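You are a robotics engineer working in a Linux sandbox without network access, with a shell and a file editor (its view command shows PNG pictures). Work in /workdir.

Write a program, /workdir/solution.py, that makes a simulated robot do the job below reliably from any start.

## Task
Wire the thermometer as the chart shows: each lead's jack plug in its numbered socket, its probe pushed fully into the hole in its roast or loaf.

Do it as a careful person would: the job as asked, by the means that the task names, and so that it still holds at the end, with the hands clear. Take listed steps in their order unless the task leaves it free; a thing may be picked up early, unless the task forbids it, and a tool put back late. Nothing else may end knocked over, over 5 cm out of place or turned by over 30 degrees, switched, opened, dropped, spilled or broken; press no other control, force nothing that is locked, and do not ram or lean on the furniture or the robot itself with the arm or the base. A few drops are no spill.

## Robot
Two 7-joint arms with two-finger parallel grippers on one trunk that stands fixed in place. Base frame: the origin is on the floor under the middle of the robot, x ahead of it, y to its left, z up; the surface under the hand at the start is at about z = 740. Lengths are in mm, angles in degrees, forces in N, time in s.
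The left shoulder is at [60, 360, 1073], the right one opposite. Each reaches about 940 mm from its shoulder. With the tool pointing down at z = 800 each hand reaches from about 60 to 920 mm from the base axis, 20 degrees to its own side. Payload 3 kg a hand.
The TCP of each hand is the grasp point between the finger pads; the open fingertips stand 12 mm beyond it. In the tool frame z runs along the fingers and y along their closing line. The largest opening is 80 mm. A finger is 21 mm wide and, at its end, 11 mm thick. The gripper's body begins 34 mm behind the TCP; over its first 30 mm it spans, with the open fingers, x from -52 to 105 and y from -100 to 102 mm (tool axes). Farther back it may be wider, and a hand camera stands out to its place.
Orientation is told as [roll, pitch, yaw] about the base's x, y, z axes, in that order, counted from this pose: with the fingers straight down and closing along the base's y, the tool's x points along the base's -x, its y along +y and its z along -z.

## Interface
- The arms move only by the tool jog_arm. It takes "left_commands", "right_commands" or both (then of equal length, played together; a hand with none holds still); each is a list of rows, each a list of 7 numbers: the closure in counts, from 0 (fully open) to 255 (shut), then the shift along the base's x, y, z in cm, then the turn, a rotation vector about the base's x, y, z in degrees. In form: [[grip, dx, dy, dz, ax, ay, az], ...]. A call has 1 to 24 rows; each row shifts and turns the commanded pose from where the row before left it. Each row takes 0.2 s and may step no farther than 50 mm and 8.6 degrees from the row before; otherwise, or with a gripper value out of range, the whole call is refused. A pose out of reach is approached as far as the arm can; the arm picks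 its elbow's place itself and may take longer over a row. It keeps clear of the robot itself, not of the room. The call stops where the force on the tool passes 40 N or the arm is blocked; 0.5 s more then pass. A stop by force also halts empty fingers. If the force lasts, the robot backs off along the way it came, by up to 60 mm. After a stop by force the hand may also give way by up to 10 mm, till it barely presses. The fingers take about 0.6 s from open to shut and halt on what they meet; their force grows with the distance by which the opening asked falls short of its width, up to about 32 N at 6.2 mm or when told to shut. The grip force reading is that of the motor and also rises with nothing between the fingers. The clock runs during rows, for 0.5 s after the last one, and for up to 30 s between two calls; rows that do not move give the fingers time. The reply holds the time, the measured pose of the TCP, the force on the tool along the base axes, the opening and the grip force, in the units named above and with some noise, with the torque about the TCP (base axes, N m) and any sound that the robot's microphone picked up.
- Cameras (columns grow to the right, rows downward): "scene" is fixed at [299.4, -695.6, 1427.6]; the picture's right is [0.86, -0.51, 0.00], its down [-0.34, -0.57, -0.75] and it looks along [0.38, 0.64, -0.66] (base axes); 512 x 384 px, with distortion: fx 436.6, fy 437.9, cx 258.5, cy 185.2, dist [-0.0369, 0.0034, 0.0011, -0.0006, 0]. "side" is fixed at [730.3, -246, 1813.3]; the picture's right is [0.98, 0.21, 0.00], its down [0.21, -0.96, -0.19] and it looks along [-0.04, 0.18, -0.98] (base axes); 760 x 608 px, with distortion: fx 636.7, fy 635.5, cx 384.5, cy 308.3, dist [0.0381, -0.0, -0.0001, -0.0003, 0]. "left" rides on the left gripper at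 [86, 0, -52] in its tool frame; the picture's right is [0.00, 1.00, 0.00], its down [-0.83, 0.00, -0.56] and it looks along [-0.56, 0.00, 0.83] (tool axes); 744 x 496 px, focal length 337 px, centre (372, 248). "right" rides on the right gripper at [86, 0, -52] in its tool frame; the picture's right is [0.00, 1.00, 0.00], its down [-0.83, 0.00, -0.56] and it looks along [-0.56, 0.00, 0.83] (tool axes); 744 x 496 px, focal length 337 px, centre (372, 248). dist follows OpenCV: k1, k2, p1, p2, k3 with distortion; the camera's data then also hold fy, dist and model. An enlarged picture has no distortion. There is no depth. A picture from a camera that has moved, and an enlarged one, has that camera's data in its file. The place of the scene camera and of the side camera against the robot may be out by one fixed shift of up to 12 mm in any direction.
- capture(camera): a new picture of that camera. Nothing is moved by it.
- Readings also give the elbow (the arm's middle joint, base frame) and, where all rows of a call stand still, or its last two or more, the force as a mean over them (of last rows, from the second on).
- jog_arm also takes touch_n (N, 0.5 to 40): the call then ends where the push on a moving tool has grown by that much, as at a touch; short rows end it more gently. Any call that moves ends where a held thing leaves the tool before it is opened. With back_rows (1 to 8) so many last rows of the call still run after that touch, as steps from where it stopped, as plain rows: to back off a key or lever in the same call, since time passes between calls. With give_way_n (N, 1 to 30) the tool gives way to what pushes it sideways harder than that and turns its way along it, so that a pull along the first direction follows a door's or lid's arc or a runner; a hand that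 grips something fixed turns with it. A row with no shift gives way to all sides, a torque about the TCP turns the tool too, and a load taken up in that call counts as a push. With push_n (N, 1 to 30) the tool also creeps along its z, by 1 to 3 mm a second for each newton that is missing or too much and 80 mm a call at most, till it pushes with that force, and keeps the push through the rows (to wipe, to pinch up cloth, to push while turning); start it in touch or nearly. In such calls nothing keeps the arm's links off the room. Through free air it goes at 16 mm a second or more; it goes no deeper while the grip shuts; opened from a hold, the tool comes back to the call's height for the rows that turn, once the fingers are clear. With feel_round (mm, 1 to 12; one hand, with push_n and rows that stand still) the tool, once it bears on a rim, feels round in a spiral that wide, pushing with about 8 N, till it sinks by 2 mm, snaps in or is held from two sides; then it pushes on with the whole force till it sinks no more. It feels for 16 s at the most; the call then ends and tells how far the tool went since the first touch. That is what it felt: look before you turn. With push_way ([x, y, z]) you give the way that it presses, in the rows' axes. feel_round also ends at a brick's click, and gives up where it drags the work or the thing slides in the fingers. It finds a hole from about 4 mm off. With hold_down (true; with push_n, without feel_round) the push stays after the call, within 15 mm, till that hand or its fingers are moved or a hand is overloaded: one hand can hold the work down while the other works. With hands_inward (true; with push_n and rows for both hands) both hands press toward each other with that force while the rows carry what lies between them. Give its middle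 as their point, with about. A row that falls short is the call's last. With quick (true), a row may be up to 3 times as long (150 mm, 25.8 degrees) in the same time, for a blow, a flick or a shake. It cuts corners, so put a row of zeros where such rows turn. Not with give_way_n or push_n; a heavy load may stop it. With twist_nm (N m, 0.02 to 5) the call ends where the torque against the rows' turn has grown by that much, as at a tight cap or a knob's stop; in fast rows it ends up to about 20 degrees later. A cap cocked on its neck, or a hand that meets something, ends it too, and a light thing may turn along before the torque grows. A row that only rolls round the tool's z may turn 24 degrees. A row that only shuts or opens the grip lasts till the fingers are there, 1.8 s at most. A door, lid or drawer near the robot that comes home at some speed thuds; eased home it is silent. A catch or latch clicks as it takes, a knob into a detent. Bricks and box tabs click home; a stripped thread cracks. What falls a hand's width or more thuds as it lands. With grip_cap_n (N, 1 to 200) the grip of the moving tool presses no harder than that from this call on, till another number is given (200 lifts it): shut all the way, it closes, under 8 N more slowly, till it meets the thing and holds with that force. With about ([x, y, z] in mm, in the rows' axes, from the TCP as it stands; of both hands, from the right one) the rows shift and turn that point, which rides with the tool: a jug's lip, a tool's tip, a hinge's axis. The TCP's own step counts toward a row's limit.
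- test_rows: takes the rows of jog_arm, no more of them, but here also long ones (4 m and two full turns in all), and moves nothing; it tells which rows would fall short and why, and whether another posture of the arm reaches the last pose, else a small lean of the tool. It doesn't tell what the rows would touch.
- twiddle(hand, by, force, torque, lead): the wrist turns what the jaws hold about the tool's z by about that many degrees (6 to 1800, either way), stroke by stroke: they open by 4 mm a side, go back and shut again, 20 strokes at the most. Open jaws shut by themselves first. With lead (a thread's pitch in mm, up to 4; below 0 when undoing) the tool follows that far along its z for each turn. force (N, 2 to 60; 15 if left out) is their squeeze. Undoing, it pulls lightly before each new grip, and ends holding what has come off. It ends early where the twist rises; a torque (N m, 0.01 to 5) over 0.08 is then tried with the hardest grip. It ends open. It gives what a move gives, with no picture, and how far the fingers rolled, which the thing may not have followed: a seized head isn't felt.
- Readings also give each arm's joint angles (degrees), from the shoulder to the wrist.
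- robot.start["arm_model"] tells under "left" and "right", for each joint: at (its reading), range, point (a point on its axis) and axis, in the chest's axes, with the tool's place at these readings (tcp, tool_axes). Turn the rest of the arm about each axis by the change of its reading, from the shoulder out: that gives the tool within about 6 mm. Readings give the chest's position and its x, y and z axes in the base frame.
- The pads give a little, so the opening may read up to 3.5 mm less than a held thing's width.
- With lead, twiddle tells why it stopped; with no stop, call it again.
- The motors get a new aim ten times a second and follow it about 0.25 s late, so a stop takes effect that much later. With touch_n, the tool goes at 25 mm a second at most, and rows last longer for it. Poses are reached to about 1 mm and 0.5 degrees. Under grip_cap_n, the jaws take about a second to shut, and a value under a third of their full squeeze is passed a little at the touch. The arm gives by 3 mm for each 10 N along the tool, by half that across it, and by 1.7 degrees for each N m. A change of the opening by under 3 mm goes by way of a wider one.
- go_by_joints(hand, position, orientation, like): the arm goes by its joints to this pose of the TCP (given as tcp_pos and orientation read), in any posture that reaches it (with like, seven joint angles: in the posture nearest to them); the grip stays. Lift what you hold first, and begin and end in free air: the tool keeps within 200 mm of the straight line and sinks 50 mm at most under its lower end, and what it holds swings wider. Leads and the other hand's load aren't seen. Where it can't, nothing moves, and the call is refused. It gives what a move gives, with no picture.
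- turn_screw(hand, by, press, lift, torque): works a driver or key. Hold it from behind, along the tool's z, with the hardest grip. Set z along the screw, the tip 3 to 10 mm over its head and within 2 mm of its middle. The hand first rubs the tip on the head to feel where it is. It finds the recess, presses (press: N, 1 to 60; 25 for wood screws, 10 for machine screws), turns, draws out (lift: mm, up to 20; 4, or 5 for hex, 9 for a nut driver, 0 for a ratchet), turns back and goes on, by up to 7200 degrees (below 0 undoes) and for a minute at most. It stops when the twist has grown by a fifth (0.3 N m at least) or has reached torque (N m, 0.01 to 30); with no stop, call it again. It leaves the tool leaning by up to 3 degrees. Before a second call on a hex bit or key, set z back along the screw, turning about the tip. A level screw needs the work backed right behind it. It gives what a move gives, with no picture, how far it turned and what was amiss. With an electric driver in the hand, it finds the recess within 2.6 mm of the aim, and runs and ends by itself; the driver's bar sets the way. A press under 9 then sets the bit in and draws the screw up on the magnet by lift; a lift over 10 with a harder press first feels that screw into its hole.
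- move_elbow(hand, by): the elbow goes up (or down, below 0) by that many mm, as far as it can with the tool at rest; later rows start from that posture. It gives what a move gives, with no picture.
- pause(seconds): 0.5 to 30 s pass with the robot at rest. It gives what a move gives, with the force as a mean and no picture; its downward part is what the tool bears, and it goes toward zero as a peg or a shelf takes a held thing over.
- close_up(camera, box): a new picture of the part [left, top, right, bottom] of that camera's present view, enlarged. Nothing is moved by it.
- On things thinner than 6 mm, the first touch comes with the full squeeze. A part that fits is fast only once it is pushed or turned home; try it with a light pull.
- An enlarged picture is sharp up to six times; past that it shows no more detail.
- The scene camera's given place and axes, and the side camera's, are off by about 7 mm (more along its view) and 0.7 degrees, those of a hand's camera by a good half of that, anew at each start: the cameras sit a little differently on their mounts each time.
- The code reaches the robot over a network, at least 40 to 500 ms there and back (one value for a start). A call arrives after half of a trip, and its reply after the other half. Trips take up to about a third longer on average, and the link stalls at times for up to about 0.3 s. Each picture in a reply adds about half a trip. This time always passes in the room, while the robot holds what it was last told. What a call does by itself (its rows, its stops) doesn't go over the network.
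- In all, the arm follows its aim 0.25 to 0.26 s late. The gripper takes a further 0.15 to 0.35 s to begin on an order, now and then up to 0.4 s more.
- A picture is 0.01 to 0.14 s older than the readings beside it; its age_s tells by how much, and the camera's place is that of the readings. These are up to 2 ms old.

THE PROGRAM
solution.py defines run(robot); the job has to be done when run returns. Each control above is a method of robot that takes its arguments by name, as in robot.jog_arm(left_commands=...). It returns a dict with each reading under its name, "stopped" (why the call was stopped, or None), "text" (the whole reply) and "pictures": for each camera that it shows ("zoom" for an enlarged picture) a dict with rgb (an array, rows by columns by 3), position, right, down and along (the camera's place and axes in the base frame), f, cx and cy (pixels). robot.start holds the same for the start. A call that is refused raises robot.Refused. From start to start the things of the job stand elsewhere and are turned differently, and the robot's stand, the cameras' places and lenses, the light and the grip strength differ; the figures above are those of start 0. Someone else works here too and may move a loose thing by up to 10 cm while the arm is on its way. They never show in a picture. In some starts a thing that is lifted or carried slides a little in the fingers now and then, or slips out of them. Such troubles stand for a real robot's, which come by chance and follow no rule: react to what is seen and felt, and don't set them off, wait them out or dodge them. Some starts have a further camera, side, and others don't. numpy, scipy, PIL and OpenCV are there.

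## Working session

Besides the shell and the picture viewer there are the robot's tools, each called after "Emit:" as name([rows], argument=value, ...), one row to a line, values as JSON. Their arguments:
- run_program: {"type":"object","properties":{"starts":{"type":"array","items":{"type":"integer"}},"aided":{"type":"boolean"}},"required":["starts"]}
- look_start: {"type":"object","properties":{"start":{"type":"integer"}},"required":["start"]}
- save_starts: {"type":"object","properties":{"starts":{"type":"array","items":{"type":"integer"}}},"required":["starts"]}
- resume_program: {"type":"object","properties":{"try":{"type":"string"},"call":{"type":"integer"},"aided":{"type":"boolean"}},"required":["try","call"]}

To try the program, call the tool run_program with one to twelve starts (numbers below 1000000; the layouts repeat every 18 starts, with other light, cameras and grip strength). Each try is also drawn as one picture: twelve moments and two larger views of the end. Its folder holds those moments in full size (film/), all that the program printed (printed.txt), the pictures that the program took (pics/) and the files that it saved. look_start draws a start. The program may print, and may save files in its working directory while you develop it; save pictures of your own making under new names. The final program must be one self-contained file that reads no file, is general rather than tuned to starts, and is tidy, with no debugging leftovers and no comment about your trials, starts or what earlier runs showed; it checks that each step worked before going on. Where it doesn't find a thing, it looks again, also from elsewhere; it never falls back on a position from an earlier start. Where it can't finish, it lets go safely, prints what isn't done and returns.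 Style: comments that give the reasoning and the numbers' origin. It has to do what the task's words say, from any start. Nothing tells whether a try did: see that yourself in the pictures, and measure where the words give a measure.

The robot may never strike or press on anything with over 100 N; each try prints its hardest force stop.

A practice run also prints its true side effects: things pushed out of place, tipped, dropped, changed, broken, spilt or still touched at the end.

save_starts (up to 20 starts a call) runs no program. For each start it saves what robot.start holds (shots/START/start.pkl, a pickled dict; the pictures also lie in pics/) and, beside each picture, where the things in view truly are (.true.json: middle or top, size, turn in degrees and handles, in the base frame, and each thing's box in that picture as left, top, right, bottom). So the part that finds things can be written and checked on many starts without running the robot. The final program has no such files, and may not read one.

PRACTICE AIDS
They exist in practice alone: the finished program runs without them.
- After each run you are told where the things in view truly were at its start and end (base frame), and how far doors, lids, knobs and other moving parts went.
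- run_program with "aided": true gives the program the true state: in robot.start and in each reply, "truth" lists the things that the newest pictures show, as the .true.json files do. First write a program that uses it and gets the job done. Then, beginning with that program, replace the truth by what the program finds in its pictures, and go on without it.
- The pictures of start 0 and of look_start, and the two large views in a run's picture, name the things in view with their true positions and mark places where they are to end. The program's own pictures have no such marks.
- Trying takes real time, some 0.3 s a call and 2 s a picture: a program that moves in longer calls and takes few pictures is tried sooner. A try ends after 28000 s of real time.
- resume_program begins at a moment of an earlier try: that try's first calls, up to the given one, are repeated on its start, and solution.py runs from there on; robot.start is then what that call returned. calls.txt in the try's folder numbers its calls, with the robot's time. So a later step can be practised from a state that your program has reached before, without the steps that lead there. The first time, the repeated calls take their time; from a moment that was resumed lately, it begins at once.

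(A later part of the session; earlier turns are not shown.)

```bash
cd /workdir && cat dev/src/e_robot.py && cat dev/dbg.py && cat dev/ps.py dev/tilt.py dev/xr.py dev/lg.sh
```

```text
# ----------------------------------------------------------------------------- the robot

def tool_pose(yaw, lean, roll=0.0):
    """The tool's axes with the fingers leaning ahead by `lean` toward the heading `yaw`,
    rolled about that heading.  The camera then looks along the heading from behind."""
    return frame(yaw, 0, roll) @ frame(0, lean) @ FINGERS_DOWN


class Hand:
    """One arm with its gripper and camera."""

    def __init__(self, robot, name, latest):
        self.robot, self.name, self.latest = robot, name, latest
        self.mount = np.zeros(6)
        self.grip = self.counts(self.opening)
        self.heard = ""             # the sounds since this was last emptied

    def read(self, *keys):
        """The first of these readings that the last reply gave."""
        return next(self.latest[f"{self.name}_{key}"] for key in keys if f"{self.name}_{key}" in self.latest)

    @property
    def tcp(self):
        return np.array(self.read("tcp_pos"), float)

    @property
    def tool(self):
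        return Rotation.from_euler("xyz", self.read("orientation"), degrees=True).as_matrix() @ FINGERS_DOWN

    @property
    def opening(self):
        return float(self.read("gripper_width"))

    @staticmethod
    def counts(opening):
        return int(np.clip(round(255 * (1 - opening / 80)), 0, 255))

    def play(self, steps, **options):
        """Send steps [dx, dy, dz (mm), turn (degrees)]; the reply of the last call."""
        rows = [[self.grip, *(float(v) / 10 for v in s[:3]), *map(float, s[3:])] for s in steps]
        for first in range(0, len(rows), 24):
            try:
                reply = self.robot.jog_arm(**{self.name + "_commands": rows[first:first + 24]}, **options)
            except self.robot.Refused as refusal:
                raise Trouble(f"a move was refused ({refusal})")
            self.latest.pop(f"{self.name}_mean force", None)
            self.latest.update(reply)
            self.heard += str(reply.get("heard") or "")
            if "left the tool" in (reply["stopped"] or ""):
                raise Slipped("it slipped out of the fingers")
            if reply["stopped"]:
                break
        return reply

    def shift(self, by, rotation=(0, 0, 0), step=45.0, settle=0, **options):
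        """A straight move from where the hand is.  Long moves ease in and out, since the
        arm lags behind its aim and would otherwise still be swinging at the end."""
        whole = np.r_[by, rotation].astype(float)
        rows = max(np.linalg.norm(whole[:3]) / step, np.linalg.norm(whole[3:]) / min(8.0, step / 3), 1e-6)
        if rows <= 1 or step < 5:
            shares = np.ones(int(np.ceil(rows)))
        else:
            shares = np.r_[0.5, np.ones(int(np.ceil(rows - 1))), 0.5, 0.2]
        steps = np.outer(shares / shares.sum(), whole)
        return self.play(list(steps) + [np.zeros(6)] * settle, **options)

    def go(self, position, tool=None, **options):
        rotation = (0, 0, 0) if tool is None else turn_between(self.tool, tool)
        return self.shift(position - self.tcp, rotation, **options)

    def open_to(self, opening, **options):
        self.grip = self.counts(opening)
        return self.play([np.zeros(6)] * 2, **options)

    def squeeze(self, force):
        """Limit the grip's force from now on; 200 lifts the limit."""
        self.play([np.zeros(6)] * 4, grip_cap_n=force)

    def picture(self, box=None):
        if box is None:
            reply = self.robot.capture(camera=self.name)
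        else:
            reply = self.robot.close_up(camera=self.name, box=[int(round(v)) for v in box])
        self.heard += str(reply.get("heard") or "")
        return next(iter(reply["pictures"].values()))

    def look(self, box=None):
        return View(self.picture(box), self.mount)

    def look_at(self, point, width):
        """An enlarged picture, `width` pixels of the whole one wide, about a point."""
        local = ((point - self.tcp) @ self.tool - CAMERA_AT - self.mount[:3]) @ CAMERA_AXES
        size = np.array([width, width * PICTURE[1] / PICTURE[0]])
        corner = np.clip(PICTURE / 2 + FOCAL * local[:2] / local[2] - size / 2, 0, PICTURE - size)
        return self.look([*corner, *(corner + size)])

    def aim_camera(self, eye, lean):
        tool = tool_pose(0, lean)
        self.go(np.array(eye, float) - tool @ CAMERA_AT, tool, settle=1)

    def force(self):
        """The force on the tool, as a mean over rows that stand still."""
        self.play([np.zeros(6)] * 4)
        return np.array(self.read("mean force", "wrist_force"), float)

    def reaches(self, poses):
        """Whether the arm can go through these poses from where it is."""
        path = [(self.tcp, self.tool)] + poses
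        rows = [[self.grip, *map(float, (b - a) / 10), *map(float, turn_between(ra, rb))]
                for (a, ra), (b, rb) in zip(path, path[1:])]
        try:
            reply = self.robot.test_rows(**{self.name + "_commands": rows})
        except self.robot.Refused:
            return False
        return f"{self.name} hand would fall short" not in reply


# ================= development harness (not part of the final file) =================
import pickle as _pk, traceback as _tb, sys as _sys
np.set_printoptions(precision=1, suppress=True, linewidth=200)
_LOG=[]; _PICS=[]; _TRUTH={}; _N=[0]; _STATE={}
import re as _re
def _log(*a): _LOG.append(_re.sub(r' +',' ',f"[{_N[0]}] "+" ".join(str(x) for x in a)).replace('[ ','[').replace('. ',' ').replace('.]',']'))
def _caller(k=2):
    names=[f.name for f in _tb.extract_stack()[:-k] if f.name not in('<module>','run','_run','work','w','<lambda>','_run_code','run_path','_run_module_code','_run_module_as_main')]
    return ">".join([n for n in names if n not in ('shift','play','go','seat','look','look_at')][-2:])
class _Proxy:
    def __init__(s,r): s._r=r; s.start=r.start; s.Refused=r.Refused
    def __getattr__(s,n):
        f=getattr(s._r,n)
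        def w(**k):
            r=f(**k); _N[0]+=1
            for t in r.get('truth') or []: _TRUTH[t['name']]=t
            if n=='jog_arm':
                h='left' if 'left_commands' in k else 'right'; rows=np.array(k[h+'_commands']); o={a:(np.round(b,1).tolist()) for a,b in k.items() if 'commands' not in a}
                key=_STATE.get('key'); t=_TRUTH.get(key) if 'truth' in r else None
                _log(_caller(),h[0],len(rows),'g',int(rows[0,0]),rows[:,1:4].sum(0)*10,rows[:,4:].sum(0).round().astype(int) if np.abs(rows[:,4:]).sum()>0.5 else '',' '.join(f'{a[:5]}={b}' for a,b in o.items() if a not in('push_way','about')),'->',np.array(r[h+'_tcp_pos']),np.round(r[h+'_orientation']).astype(int),'F',np.array(r.get(h+'_mean force') or r[h+'_wrist_force']),'w',r[h+'_gripper_width'],(r['stopped'] or '').replace('stopped in ','').replace(' (right hand): the force on the tool','').replace(' (left hand): the force on the tool','')[:48],r.get('heard') or '',
                     *[f"{a}: {b}"[:150] for a,b in r.items() if 'reach' in a],*(['T',np.array(t['centre']).astype(int),t['tilt']] if t else []))
            if n=='test_rows': _log('test',[(a[:5],b[:120]) for a,b in r.items() if 'short' in a])
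            return r
        return w
def _keep(view,tag):
    for p in _PICS[-3:]:
        if p['view'] is view: return p
    _PICS.append(dict(view=view,n=_N[0],tag=tag,lines=[])); return _PICS[-1]
_View=View.__init__
def _vi(s,picture,mount):
    _View(s,picture,mount); _keep(s,_caller(2)); 
View.__init__=_vi
_fe=fit_end
def fit_end(view,end,spread,reach,hidden):
    e,q=_fe(view,end,spread,reach,hidden); p=_keep(view,'')
    for c in (e.shape.corners,e.shape.boot): p['lines'].append(cv2.convexHull(view.project(e.place(c)).astype(np.float32))[:,0])
    p['lines'].append(view.project(e.tip)+np.array([[-2,0],[0,2],[2,0],[0,-2]]))
    p.setdefault('fits',[]).append((end.colour,end.shape.name,end.at,end.axes,spread,reach,q))
    t=_TRUTH.get(e.colour+(' jack plug' if e.shape is PLUG else ' probe')); h=e.into(view.tcp,view.tool)
    if 'find' not in _caller(1): _log('  fit',e,e.at,'yaw %.1f up %.1f q %.2f'%(e.yaw,e.nose_up,q),'tool',h.at,'lean %.1f'%np.degrees(np.arcsin(h.way[2])),*(['err',(e.at+e.way*(3 if e.shape is PLUG else 20)-t['centre'])@frame(e.yaw),t['tilt']] if t else []))
    return e,q
_fc=fit_marks
def fit_marks(view,target,marks,*a):
    t,q,n=_fc(view,target,marks,*a); p=_keep(view,'')
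    for k in range(0,len(marks)-59,60): p['lines'].append(view.project(t.at+marks[k:k+60,0]@t.axes.T))
    _log('  circ',t.at,'yaw %.1f q %.2f n %d'%(t.yaw,q,n)); return t,q,n
def _wrap(cls,name,f):
    g=getattr(cls,name)
    def w(s,*a,**k):
        r=g(s,*a,**k); f(s,r,*a); return r
    setattr(cls,name,w)
def _chosen(s,r,layout):
    _log('LOOSE',*[f"{e} {e.at[:2].round()} {e.yaw:.0f} c{layout.cover(e):.0f};" for e in layout.loose],'GONE' if s.snapped-s.seated else '',*[c+k.name for c,k in s.snapped-s.seated])
    if r: _STATE['key']=r[0].colour+(' jack plug' if r[0].shape is PLUG else ' probe'); _log('CHOOSE',r[0])
_wrap(Wiring,'choose',_chosen)
def _pre(cls,name,f):
    g=getattr(cls,name)
    def w(s,*a,**k):
        f(s,*a); return g(s,*a,**k)
    setattr(cls,name,w)
_STEPS=[]
def _step(*a): _log('STEP',*a); _STEPS.append(f"{_N[0]}:{a[0][0]}-{str(a[1]).split()[0][0]}{str(a[1]).split()[1][1]}")
_pre(Wiring,'seat',lambda s,e:_step('seat',e,e.at,'%.0f'%e.yaw,'-'))
_pre(Wiring,'rake',lambda s,e,a,d:_step('rake',e,a[0],'yaw %.0f'%heading(-a[1][:,0]),'%.0f'%d))
_pre(Wiring,'move',lambda s,e,m:_step('move',e,'cost %.1f r %.1f'%m[0][:2],m[0][2][0][0],m[0][2][1][0],m[0][2][-1][0]))
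_wrap(Insertion,'measure',lambda s,r,*a:r and _log('  off',r[0],'twist',r[1]))
_wrap(Wiring,'look_round',lambda s,r:_log('CHART',s.chart,[(h.mount) for h in s.hands.values()],{n:(h.at,round(h.yaw,1)) for n,h in s.holes.items()}))
_cb=cable_beside
def cable_beside(*a):
    r=_cb(*a); r and _log('BESIDE'); return r
_print=print
def print(*a): _log('PRINT',*a); _print(f"[{_N[0]}]",*a)
_run=run
def run(robot):
    try: _run(_Proxy(robot))
    finally:
        _print(' '.join(_STEPS))
        open('log.txt','w').write("\n".join(_LOG)+"\n")
        for p in _PICS:
            v=p.pop('view'); p['jpg']=cv2.imencode('.jpg',v.rgb[:,:,::-1],[cv2.IMWRITE_JPEG_QUALITY,95])[1]; p['cam']={k:x for k,x in v.__dict__.items() if k!='rgb'}
        _pk.dump(_PICS,open('pics.pkl','wb'))
_la=Wiring.look_again
def _look_again(s):
    a=(s.sockets,{n:h.at.copy() for n,h in s.holes.items()})
    try: _la(s)
    finally: _log('AGAIN',len(s.free_sockets()),s.sockets.at-a[0].at,'%.1f'%(s.sockets.yaw-a[0].yaw),*[(h.at-a[1][n])[:2] for n,h in s.holes.items()])
Wiring.look_again=_look_again
_cs=PlugInsertion.check_socket
def _check(s):
    k=len(_LOG)
    try: _cs(s)
    finally:
        r=[_re.search(r'q (\S+) n (\d+)',l) for l in _LOG[k:] if 'circ' in l]; del _LOG[k:]
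        _log('SOCKET',s.socket,[int(float(m[1])*int(m[2])) for m in r])
PlugInsertion.check_socket=_check
import glob,re,sys,collections,numpy as np
C=collections.defaultdict(collections.Counter)
for d in sorted(sum([glob.glob(f'runs/{p}_*') for p in sys.argv[1:]],[])):
    L=open(d+'/log.txt').read().split('\n')
    idx=[i for i,l in enumerate(L) if ' STEP ' in l]+[len(L)]
    for a,b in zip(idx,idx[1:]):
        if 'STEP seat' not in L[a]: continue
        kind='plug' if 'plug' in L[a] else 'probe'
        s=''
        for l in L[a:b]:
            m=re.search(r'push_home>(\w+) \w (\d+) g .* F \[(\S+) +(\S+)',l)
            if m and m[1]=='push':
                f=np.hypot(float(m[3]),0); s+='S' if 'snap' in l else 'H' if f>7.5 else '.'
            elif m and m[1]=='straighten' and 'grip_=2 ' in l and s: s+='|'
            elif m and m[1]=='rock': s+='R'+'S'*('snap' in l)
            elif 'snap' in l and 'PRINT' not in l: s+='s'
        if s:
            if len(sys.argv)==2 or '|' in s or 'R' in s: print(d[5:],L[a].split()[0],kind,s)
            C[kind][s.replace('.','')]+=1
for k in C: print(k,dict(C[k].most_common()))
import glob,re,sys
for d in sorted(sum([glob.glob(f'runs/{p}_*') for p in sys.argv[1:]],[])):
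    L=open(d+'/log.txt').read().split('\n')
    idx=[i for i,l in enumerate(L) if ' STEP ' in l]+[len(L)]
    for a,b in zip(idx,idx[1:]):
        if 'STEP seat' not in L[a]: continue
        seg=L[a:b]
        c=[i for i,l in enumerate(seg) if 'close_at>open_to' in l]
        if not c: continue
        f=[re.search(r'up (\S+) q (\S+) tool (\[.*?\]) lean (\S+)',l) for l in seg[:c[0]] if ' fit ' in l]
        g=[re.search(r'up (\S+) q (\S+) tool (\[.*?\]) lean (\S+)',l) for l in seg[c[0]:] if ' fit ' in l]
        t=seg[c[0]].split()[-1]
        pr=[l.split('PRINT')[1] for l in seg if 'PRINT' in l and 'All four' not in l]
        if max(abs(float(m[1])) for m in f)>5 or abs(float(t)-90)>5 or pr:
            print(d[5:],L[a].split('[7')[0][:34].replace('STEP seat',''),[(float(m[1]),float(m[2])) for m in f],'T',t,'held',(g[0][3],g[0][4],g[0][2]) if g else '',pr)
"""xr.py RUN CALL [steps] [extra code file]: solution.py that carries on from a moment of RUN"""
import sys,re,glob,os
sys.path.insert(0,'/workdir/dev')
from t2 import *
run,call=sys.argv[1],int(sys.argv[2]); steps=int(sys.argv[3]) if len(sys.argv)>3 else 45
j=job_of(run); log=open(sorted(glob.glob(f'/workdir/runs/*{run}'))[-1]+'/log.txt').read()
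loose=[l for l in log.split('\n') if 'LOOSE' in l and int(l[1:l.index(']')])<=call+1][-1]
snapped=[(c,k) for c in COLOURS for k in('plug','probe') if f'{c} {k}' not in loose]
c=[l for l in log.split('\n') if 'CHART' in l][0]; M=eval(re.sub(r'(\d) ?\]',r'\1]',c[c.index(')]')+2:c.index('{')]).replace('array',''))
T=lambda t:f"Target({list(map(float,t.at))},{t.yaw})"
code=f'''

def _restore(s):
    for h,m in zip(s.hands.values(),{M}): h.mount=np.array(m)
    s.chart={j.chart}; s.sockets={T(j.sockets)}; s.middle=s.sockets.at[1]
    s.holes={{{",".join(f"{n!r}:{T(h)}" for n,h in j.holes.items())}}}; s.faces={{n:np.array([150.,100,80]) for n in s.holes}}
    s.tins={{{",".join(f"{n!r}:({f},{T(t)})" for n,(f,t) in j.tins.items())}}}
    s.snapped={{(c,PLUG if k=='plug' else PROBE) for c,k in {snapped}}}; s.seated=set(s.snapped)
Wiring.look_round=_restore
_ch=Wiring.choose; _left=[{steps}]
def _choose(s,l):
    _left[0]-=1
    return _ch(s,l) if _left[0]>=0 else None
Wiring.choose=_choose
'''
if len(sys.argv)>4: code+=open(sys.argv[4]).read()
open('/workdir/dev/xr_gen.py','w').write(code); os.system('/workdir/dev/xb.sh dev/xr_gen.py'); print(snapped)
#!/bin/bash
# lg.sh RUN a b [width]
d=$(ls -d /workdir/runs/*$1 | tail -1)
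awk -F'[][]' -v a=$2 -v b=$3 '($2>=a && $2<=b)' $d/log.txt | cut -c1-${4:-190}
```

```bash
cd /workdir && cat dev/src/a_geom.py dev/src/b_calib.py dev/src/c_fix.py
```

```text
"""Wire a four-probe thermometer as its chart shows.

For every lead the jack plug goes into its numbered socket, then the probe into the hole of
its roast.  All is seen with the two hand cameras.  Lengths are in mm, angles in degrees,
forces in N; positions are in the base frame unless a name or comment says otherwise.
"""
import itertools

import cv2
import numpy as np
from scipy.optimize import least_squares, linear_sum_assignment
from scipy.spatial import KDTree
from scipy.spatial.transform import Rotation

TABLE = 740.0                                   # height of the table top, as given
UP = np.array([0.0, 0.0, 1.0])
HANDS = ("left", "right")
SIDE = {"left": 1, "right": -1}

# The hand camera in the tool frame, as given; the columns are right, down and along.
CAMERA_AT = np.array([86.0, 0.0, -52.0])
CAMERA_AXES = np.array([[0, 1, 0], [-0.8272, 0, -0.5619], [-0.5619, 0, 0.8272]]).T
PICTURE, FOCAL = np.array([744.0, 496.0]), 337.0
FINGERS_DOWN = np.diag([-1.0, 1.0, -1.0])       # the tool's axes at orientation [0, 0, 0]


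class Trouble(Exception):
    """A step did not work; the caller looks again and tries anew."""


class NotThere(Trouble):
    """An end is not where it was seen from afar."""


class Slipped(Trouble):
    """An end has left the fingers."""


class Awkward(Trouble):
    """An end can't be taken the way it lies."""


# ------------------------------------------------------------------------------ geometry

def unit(v):
    return v / np.linalg.norm(v, axis=-1, keepdims=True)


def turn(vector):
    """Rotation matrix of a rotation vector in degrees."""
    return Rotation.from_rotvec(np.array(vector, float), degrees=True).as_matrix()


def turn_between(a, b):
    """Rotation vector (degrees, base axes) that takes orientation a to b."""
    return Rotation.from_matrix(b @ a.T).as_rotvec(degrees=True)


def frame(yaw, nose_up=0.0, roll=0.0):
    """Axes of a thing whose x points along `yaw` and rises by `nose_up`."""
    return Rotation.from_euler("xyz", [roll, -nose_up, yaw], degrees=True).as_matrix()


def heading(v):
    return np.degrees(np.arctan2(v[1], v[0]))


def wrap(angle):
    return (angle + 180) % 360 - 180


def grid(*values):
    return np.array(list(itertools.product(*values)), float)


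def sample(image, uv):
    """Bilinear values of an image at an array of pixel positions."""
    flat = uv.reshape(-1, 2).astype(np.float32)
    count = len(flat)
    flat = np.resize(flat, (-(-count // 256), 256, 2))      # remap wants a 2-D grid
    values = cv2.remap(image, flat, None, cv2.INTER_LINEAR, borderMode=cv2.BORDER_REPLICATE)
    return values.reshape((-1,) + image.shape[2:])[:count].reshape(uv.shape[:-1] + image.shape[2:])


def blur(image, sigma):
    return cv2.GaussianBlur(image.astype(np.float32), (0, 0), sigma)


class View:
    """A hand camera's picture with the pose of the camera and of its tool.

    `mount` is the camera's error on its mount: a shift in the tool frame and a turn."""

    def __init__(self, picture, mount):
        self.rgb = np.ascontiguousarray(picture["rgb"])
        self.f = float(picture["f"])
        self.centre = np.array([picture["cx"], picture["cy"]]) - 0.5    # as a pixel index
        given = np.column_stack([picture[k] for k in ("right", "down", "along")])
        self.tool = Rotation.from_matrix(given @ CAMERA_AXES.T).as_matrix()
        self.tcp = np.array(picture["position"]) - self.tool @ CAMERA_AT
        self.eye = self.tcp + self.tool @ (CAMERA_AT + mount[:3])
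        self.axes = self.tool @ CAMERA_AXES @ turn(mount[3:])

    def project(self, points):
        local = (points - self.eye) @ self.axes
        return self.centre + self.f * local[..., :2] / np.maximum(local[..., 2:], 1.0)

    def ray(self, uv):
        flat = (np.asarray(uv, float) - self.centre) / self.f
        return unit(np.concatenate([flat, np.ones_like(flat[..., :1])], -1) @ self.axes.T)

    def meet(self, uv, point, normal):
        """Where the rays through `uv` meet a plane."""
        ray = self.ray(uv)
        return self.eye + ray * (((point - self.eye) @ normal) / (ray @ normal))[..., None]

    def scale(self, point):
        """Pixels to the mm at a point."""
        return self.f / ((point - self.eye) @ self.axes[:, 2])

    def shows(self, uv, margin=0):
        size = np.array(self.rgb.shape[1::-1])
        return ((uv >= margin) & (uv <= size - 1 - margin)).all(-1)


def fit_edges(outline, strength, start, spread, reaches):
    """Fit a model's outline to edges in a picture.

    outline(x) gives a function from parameters to the pixels of the outline's points as
    chosen at x, their outward normals in the picture, and a label for each.
    strength(uv, labels) rates the gaps between neighbouring samples along those normals
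    as edges.  Each round searches a shorter way (`reaches`, pixels).  `spread` is the
    prior's standard deviation about zero.  Returns the parameters and the share of
    the outline that ended on an edge."""
    x = np.array(start, float)
    for reach in reaches:
        pixels, normals, labels = outline(x)
        if len(normals) < 12:
            return x, 0.0
        steps = np.arange(-int(reach) - 1, int(reach) + 2.0)
        base = pixels(x)
        edge = strength(base[:, None] + steps[None, :, None] * normals[:, None], labels)
        gaps = steps[1:] - 0.5
        best = 1 + (edge * np.exp(-0.5 * (gaps / reach) ** 2))[:, 1:-1].argmax(1)
        before, peak, after = (edge[np.arange(len(edge)), best + k] for k in (-1, 0, 1))
        vertex = 0.5 * (before - after) / np.minimum(before - 2 * peak + after, -1e-6)
        found = base + (gaps[best] + np.clip(vertex, -0.5, 0.5))[:, None] * normals
        weight = np.clip(peak, 0, 1)
        noise = max(0.7, reach / 5)

        def misses(p):
            return ((pixels(p) - found) * normals).sum(1)

        def residuals(p):
            # A Cauchy loss on the edges alone: clutter must not outvote the prior.
            miss = misses(p) / noise
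            robust = np.sign(miss) * np.sqrt(np.log1p(miss ** 2) * weight)
            return np.concatenate([robust, p / spread])

        x = least_squares(residuals, x, x_scale=spread, max_nfev=12).x
    return x, float(np.mean((np.abs(misses(x)) < 1.5 * noise + 0.5) & (peak > 0.4)))


# ------------------------------------------------------------------- the hand's own shape

# Where a finger's dark pad meets its white link, measured in the hand cameras' pictures:
# two lines in the tool frame, with y counted outward from the pad's face.
PAD_SEAMS = np.array([[[8.0, 9.4, -4.0], [8.0, 9.27, 10.0]],
                      [[-7.0, 7.89, -5.0], [7.0, 7.89, -5.0]]])
# A finger as two convex pieces, the tip and the link that flares out to the hand.
FINGER = [np.array([[x, y, z] for x in (-8.6, 8.6) for y, z in piece]) for piece in (
    [(0, -5.3), (0, 11), (13.6, 11), (14.6, -5.3)],
    [(7.4, -4.6), (15.5, -4.6), (34, -34), (21, -34)])]


def fill_hull(mask, uv):
    cv2.fillConvexPoly(mask, cv2.convexHull(np.clip(uv, -9999, 9999).round().astype(np.int32)), 1)


def finger_mask(view, opening):
    """The pixels that the hand's own fingers cover."""
    mask = np.zeros(view.rgb.shape[:2], np.uint8)
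    for piece, side in itertools.product(FINGER, (1, -1)):
        points = (piece + [0, opening / 2, 0]) * [1, side, 1]
        fill_hull(mask, view.project(view.tcp + points @ view.tool.T))
    return mask


def calibrate(picture, opening):
    """The camera's error on its mount, from where the pad seams lie in its picture."""
    grey = blur(np.log(picture["rgb"].mean(2) + 20), 0.8)
    along = np.linspace(0, 1, 14)[:, None]
    seam = np.concatenate([a + (b - a) * along for a, b in PAD_SEAMS]) + [0, opening / 2, 0]
    points = np.concatenate([seam, seam * [1, -1, 1]])
    outward = np.sign(points * [0, 1, 0])
    centre = np.array([picture["cx"], picture["cy"]]) - 0.5

    def pixels(shift, tilt, points=points):
        local = (points - CAMERA_AT - shift) @ (CAMERA_AXES @ turn(tilt))
        return centre + picture["f"] * local[..., :2] / local[..., 2:]

    # The mount is out by about 2.5 mm across the view and 5 mm along it: first try every
    # shift up to four or five times that.
    across, ahead = np.arange(-10, 10.1, 0.7), np.arange(-25, 25.1, 1.4)
    shifts = np.array(list(itertools.product(across, across, ahead)))[:, None] @ CAMERA_AXES.T
    light, dark = (sample(grey, pixels(shifts, np.zeros(3), (points + s * outward)[::2]))
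                   for s in (0.8, -0.8))
    shift = shifts[np.clip(light - dark, -1, 1).sum(1).argmax(), 0]

    def outline(x):
        lines = pixels(x[:3], x[3:]).reshape(4, -1, 2)
        normals = np.repeat(unit(lines[:, -1] - lines[:, 0])[:, ::-1] * [1, -1], len(along), 0)
        normals *= np.sign(normals[:, :1]) * outward[:, 1:2]
        return lambda p: pixels(p[:3], p[3:]), normals, None

    return fit_edges(outline, lambda uv, _: np.diff(sample(grey, uv)) / 0.08,
                     np.r_[shift, 0, 0, 0], np.array([5, 5, 5, 0.2, 0.2, 0.2]), (5, 3, 2))


# ------------------------------------------------------------------------------- colours

COLOURS = ("blue", "yellow", "green", "red")

# (log red/green, log blue/green) of each food's cut face, and of its icon on the chart.
# Such ratios hardly change with the brightness; the colour cast shifts them by under 0.1.
FOOD_FACES = {"pork roast": (0.48, -0.16), "meat loaf": (0.41, -0.39),
              "bread loaf": (0.28, -0.56), "beef roast": (0.89, -0.19)}
FOOD_ICONS = {"pork roast": (0.35, -0.09), "meat loaf": (0.38, -0.39),
              "bread loaf": (0.24, -0.56), "beef roast": (0.85, -0.1)}


def ratios(rgb):
    log = np.log(np.asarray(rgb, np.float32) + 10)      # the offset tames noise in the dark
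    return log[..., 0] - log[..., 1], log[..., 2] - log[..., 1]


def tint(rgb, colour):
    """How surely each pixel has a lead's colour, 0 to 1.

    In the two ratios the wood lies near (0.3, -0.3), blue at (-0.4, 0.5), yellow at
    (0.1, -0.9), green at (-0.65, -0.45) and red at (0.95, -0.1); each ramp lies between
    the colour and both wood and grey."""
    a, b = ratios(rgb)
    if colour == "blue":
        ramp = (np.minimum(b, 0.6 * (b - a)) - 0.13) / 0.15
    elif colour == "yellow":
        ramp = (-b - np.maximum(1.3 * a, -3 * a) - 0.2) / 0.2
    elif colour == "green":
        ramp = (np.minimum(-a, 0.1 - b) - 0.08) / 0.18
    else:
        ramp = (np.minimum(a + 0.9 * b, a - 0.1) - 0.2) / 0.22
    return np.clip(ramp, 0, 1)


def name_foods(colours, prototypes):
    """Give each of up to four colours its own food; also the worst mismatch."""
    cost = np.linalg.norm(np.column_stack(ratios(colours))[:, None] - list(prototypes.values()), axis=2)
    rows, columns = linear_sum_assignment(cost ** 2)
    return [list(prototypes)[c] for c in columns], cost[rows, columns].max()


# ----------------------------------------------------------------------------- the chart

def read_chart(view):
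    """[(colour, food)] for sockets 1 to 4, or None.

    The chart's rows are numbered from the top.  Each draws a lead on white paper as two
    blocks of its colour joined by a thin line, with the food's icon beyond the second."""
    # The camera's "down" is the room's up, so the picture is turned round to be upright.
    rgb = np.ascontiguousarray(view.rgb[::-1, ::-1])
    paper = (np.hypot(*ratios(rgb)) < 0.33).astype(np.float32)
    drawings = []
    for colour in COLOURS:
        mask = cv2.morphologyEx((tint(rgb, colour) > 0.6).astype(np.uint8), cv2.MORPH_OPEN, np.ones((7, 3)))
        _, _, boxes, middles = cv2.connectedComponentsWithStats(mask)
        blocks = [(middle, box[2]) for box, middle in zip(boxes[1:], middles[1:])
                  if box[4] > 0.6 * box[2] * box[3]
                  and sample(paper, middle + [[0, 0.5 * box[3] + 3], [0, -0.5 * box[3] - 3]]).min() > 0.5]
        drawings.append([(a, b - a) for (a, width), (b, other) in itertools.permutations(blocks, 2)
                         if 0.5 < width / other < 2 and 2.5 * width < b[0] - a[0] < 9 * width
                         and abs(b[1] - a[1]) < 0.25 * (b[0] - a[0])][:12])

    def disorder(rows):
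        """The four drawings are alike and evenly stacked."""
        starts, spans = np.array(sorted(rows, key=lambda row: row[0][1])).transpose(1, 0, 2)
        return (np.ptp(spans, axis=0) + np.ptp(np.diff(starts, axis=0), axis=0)).sum() / spans[0, 0]

    rows = min(itertools.product(*drawings), key=disorder, default=None)
    if rows is None or disorder(rows) > 0.6:
        return None
    # The icon's lower half has the colour of the food's inside; its middle lies about
    # half the blocks' spacing beyond the second block.
    patch = np.array(list(itertools.product(np.linspace(1.35, 1.7, 41), (0.04, 0.07, 0.1))))
    icons = [np.percentile(sample(rgb, start + patch @ [span, [-span[1], span[0]]]), 20, axis=0)
             for start, span in rows]       # the darker pixels: white strings cross one icon
    foods, mismatch = name_foods(icons, FOOD_ICONS)
    if mismatch > 0.45:
        return None
    return [(COLOURS[k], foods[k]) for k in np.argsort([start[1] for start, _ in rows])]


# --------------------------------------------------------------------- sockets and holes

SOCKET_HEIGHT, HOLE_HEIGHT = TABLE + 47, TABLE + 44.5   # both measured by triangulation
THERMOMETER_TOP, FOOD_TOP = TABLE + 128, TABLE + 105    # likewise; no food is taller
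RIM_HEIGHT = TABLE + 18                                 # of the tins
SOCKET_OFFSETS = np.array([57.0, 19.0, -19.0, -57.0])   # sockets 1 to 4, to the left
RING_RADIUS = 8.2                                       # the light ring round a socket
HOLE_RADIUS = 2.3                                       # the dark of a food's hole
HOLE_SPACING = 140.0                                    # between the two foods of a tin


class Target:
    """A socket or a hole: its mouth and the heading into it."""

    def __init__(self, at, yaw):
        self.at, self.yaw = np.array(at, float), float(yaw)

    @property
    def axes(self):
        return frame(self.yaw)


def circle(left, radius, light_inside):
    """Marks along a circle on an upright face.  A mark is a point of an edge (ahead, left,
    up from the target) and the way from the edge's dark side to its light one."""
    angles = np.linspace(0, 2 * np.pi, 60, endpoint=False)
    spokes = np.column_stack([0 * angles, np.cos(angles), np.sin(angles)])
    return np.stack([radius * spokes + [0, left, 0], -spokes if light_inside else spokes], 1)


def rings(offsets):
    return np.concatenate([circle(left, RING_RADIUS, True) for left in offsets])


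HOLE = circle(0, HOLE_RADIUS, False)
DISPLAY = np.array([[(0, y, z), (0, 0, way)] for y in np.linspace(-68, 68, 24) for z, way in ((34.6, 1), (71.3, -1))]
                   + [[(0, 73.3 * side, z), (0, -side, 0)] for z in np.linspace(39, 67, 12) for side in (1, -1)])


def fit_marks(view, target, marks, spread, reach, hidden=None):
    """Refine a target from the edges on its upright face.

    `spread`: how far it may be out (ahead, left, up, heading); `reach`: mm to search.
    Returns the target, the share of the marks in sight that lie on edges, and their number."""
    grey = blur(np.log(view.rgb.max(2) + 20.0), 0.8)

    def moved(x):
        return Target(target.at + target.axes @ x[:3], target.yaw + x[3])

    def pixels(x, across=0.0, keep=slice(None)):
        there = moved(x)
        return view.project(there.at + (marks[keep, 0] + across * marks[keep, 1]) @ there.axes.T)

    def in_sight(*uvs):
        return np.all([view.shows(uv, 3) & (hidden is None or sample(hidden, uv) == 0) for uv in uvs], 0)

    # Slide the marks over the picture first: the edge fit only finds its way from near by.
    steps = np.arange(-reach, reach + 0.1, 0.5)
    slides = np.array(list(itertools.product([0], steps, steps)))
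    shifts = (view.project(target.at + slides @ target.axes.T) - view.project(target.at))[:, None]
    score = -0.05 * np.linalg.norm(slides, axis=1)
    for band in (0.6, 1.3):
        dark, light = (pixels(np.zeros(4), across) + shifts for across in (-band, band))
        score += (np.clip(sample(grey, light) - sample(grey, dark), -0.5, 0.5) * in_sight(dark, light)).sum(1)

    def outline(x):
        keep = in_sight(pixels(x, -0.5), pixels(x, 0.5))
        return lambda p: pixels(p, 0, keep), unit(pixels(x, 0.5, keep) - pixels(x, 0, keep)), None

    reaches = [max(2, k * view.scale(target.at)) for k in (1.2, 0.7, 0.4)]
    x, quality = fit_edges(outline, lambda uv, _: np.diff(sample(grey, uv)) / 0.08,
                           np.r_[slides[score.argmax()], 0], np.array(spread, float), reaches)
    return moved(x), quality, quality * len(outline(x)[1])


def find_thermometer(view, free):
    """The middle of the row of sockets, or None; `free` are the offsets of the empty ones.

    The face's pattern (light rings under a light display, on a dark case) is tried at every
    place and heading within the arms' reach; the best is refined on its edges."""
    ring = [(y + dy, dz) for y in free for dy, dz in ((5, 0), (-5, 0), (0, 5), (0, -5))]
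    light = ring + [(y, z) for y in (-69, -22, 22, 69) for z in (40, 66)]
    dark = [(y, z) for y in (-76, -38, 0, 38, 76) for z in (10, 29)] + [(y, -15) for y in free]
    dark += [(y, z) for y in (-79, 79) for z in (40, 60)] + [(y, 76) for y in (-50, 0, 50)]
    pattern = np.array([(0, y, z) for y, z in light + dark], float)
    hidden = finger_mask(view, 80)
    grey = blur(np.log(view.rgb.min(2) + 20.0), 1.0)
    grey[hidden > 0] = np.median(grey)
    places = grid(np.arange(620, 900, 4), view.eye[1] + np.arange(-320, 320, 3), [SOCKET_HEIGHT])
    best, found = 0.35, None        # the rings are over twice as bright as the case
    for yaw in range(-30, 31, 5):
        values = sample(grey, view.project(places[:, None] + pattern @ frame(yaw).T))
        lights, darks = np.split(values, [len(light)], axis=1)
        # The darkest light points against the lightest dark ones, allowing a few hidden.
        score = np.percentile(lights, 20, axis=1) - np.percentile(darks, 80, axis=1)
        score += 0.3 * (lights.mean(1) - darks.mean(1))
        if score.max() > best:
            best, found = score.max(), Target(places[score.argmax()], yaw)
    if found is None:
        return None
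    for _ in range(2):
        found, quality, _ = fit_marks(view, found, np.concatenate([rings(free), DISPLAY]), (8, 8, 1.5, 8), 3, hidden)
    return found if quality > 0.5 else None


def find_holes(view):
    """[(place, colour of the face)] of the dark spots on evenly coloured food."""
    grey = np.log(view.rgb.max(2) + 10.0)
    size = HOLE_RADIUS * view.f / np.hypot(230, view.eye[2] - HOLE_HEIGHT)
    spots = blur(grey, 1.6 * size) - blur(grey, 0.6 * size)
    peaks = np.argwhere((spots > 0.1) & (spots == cv2.dilate(spots, np.ones((9, 9)))))[:, ::-1]
    spokes, holes = HOLE[::4, 1], []
    for uv in peaks:
        at = view.meet(uv, UP * HOLE_HEIGHT, UP)
        if not view.eye[0] + 100 < at[0] < 920:
            continue
        around = sample(view.rgb, view.project(at + np.concatenate([6 * spokes, 10 * spokes])))
        colour = np.median(around, 0)
        level = np.log(around.max(1) + 10.0)
        if np.ptp(level) < 0.4 and level.min() - grey[uv[1], uv[0]] > 0.25 and ratios(colour)[0] > 0.12:
            hole, quality, _ = fit_marks(view, Target(at, 0), HOLE, (9, 9, 0.05, 0.1), 1)
            if quality > 0.6:
                holes.append((hole.at, colour))
    return holes


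def pair_holes(holes):
    """The two holes of one tin, or None."""
    def misfit(pair):
        across = pair[0][0] - pair[1][0]
        return abs(np.linalg.norm(across) - HOLE_SPACING) + 1000 * (abs(across[1]) < 0.7 * HOLE_SPACING)

    pair = min(itertools.combinations(holes, 2), key=misfit, default=None)
    return None if pair is None or misfit(pair) > 15 else pair


def find_rim(view, hole):
    """The tin's front rim before a hole.  The food stands square to it, and it gives the
    sharpest long edges there: the first is from its light top to the shade inside."""
    grey = blur(np.log(view.rgb.max(2) + 20.0), 0.8)
    aheads, foot = np.arange(-60.0, 0), np.r_[hole[:2], RIM_HEIGHT]
    band = grid(aheads, np.arange(-110, 111, 4), [0])

    def falls(yaw):
        shades = sample(grey, view.project(foot + band @ frame(yaw).T))
        return -np.gradient(shades.reshape(len(aheads), -1).mean(1))

    yaw = max(np.arange(-30, 30, 0.25), key=lambda yaw: (falls(yaw) ** 2).sum())
    first = (falls(yaw) > 0.7 * falls(yaw).max()).argmax()
    return Target(foot + frame(yaw)[:, 0] * aheads[first], yaw)
```

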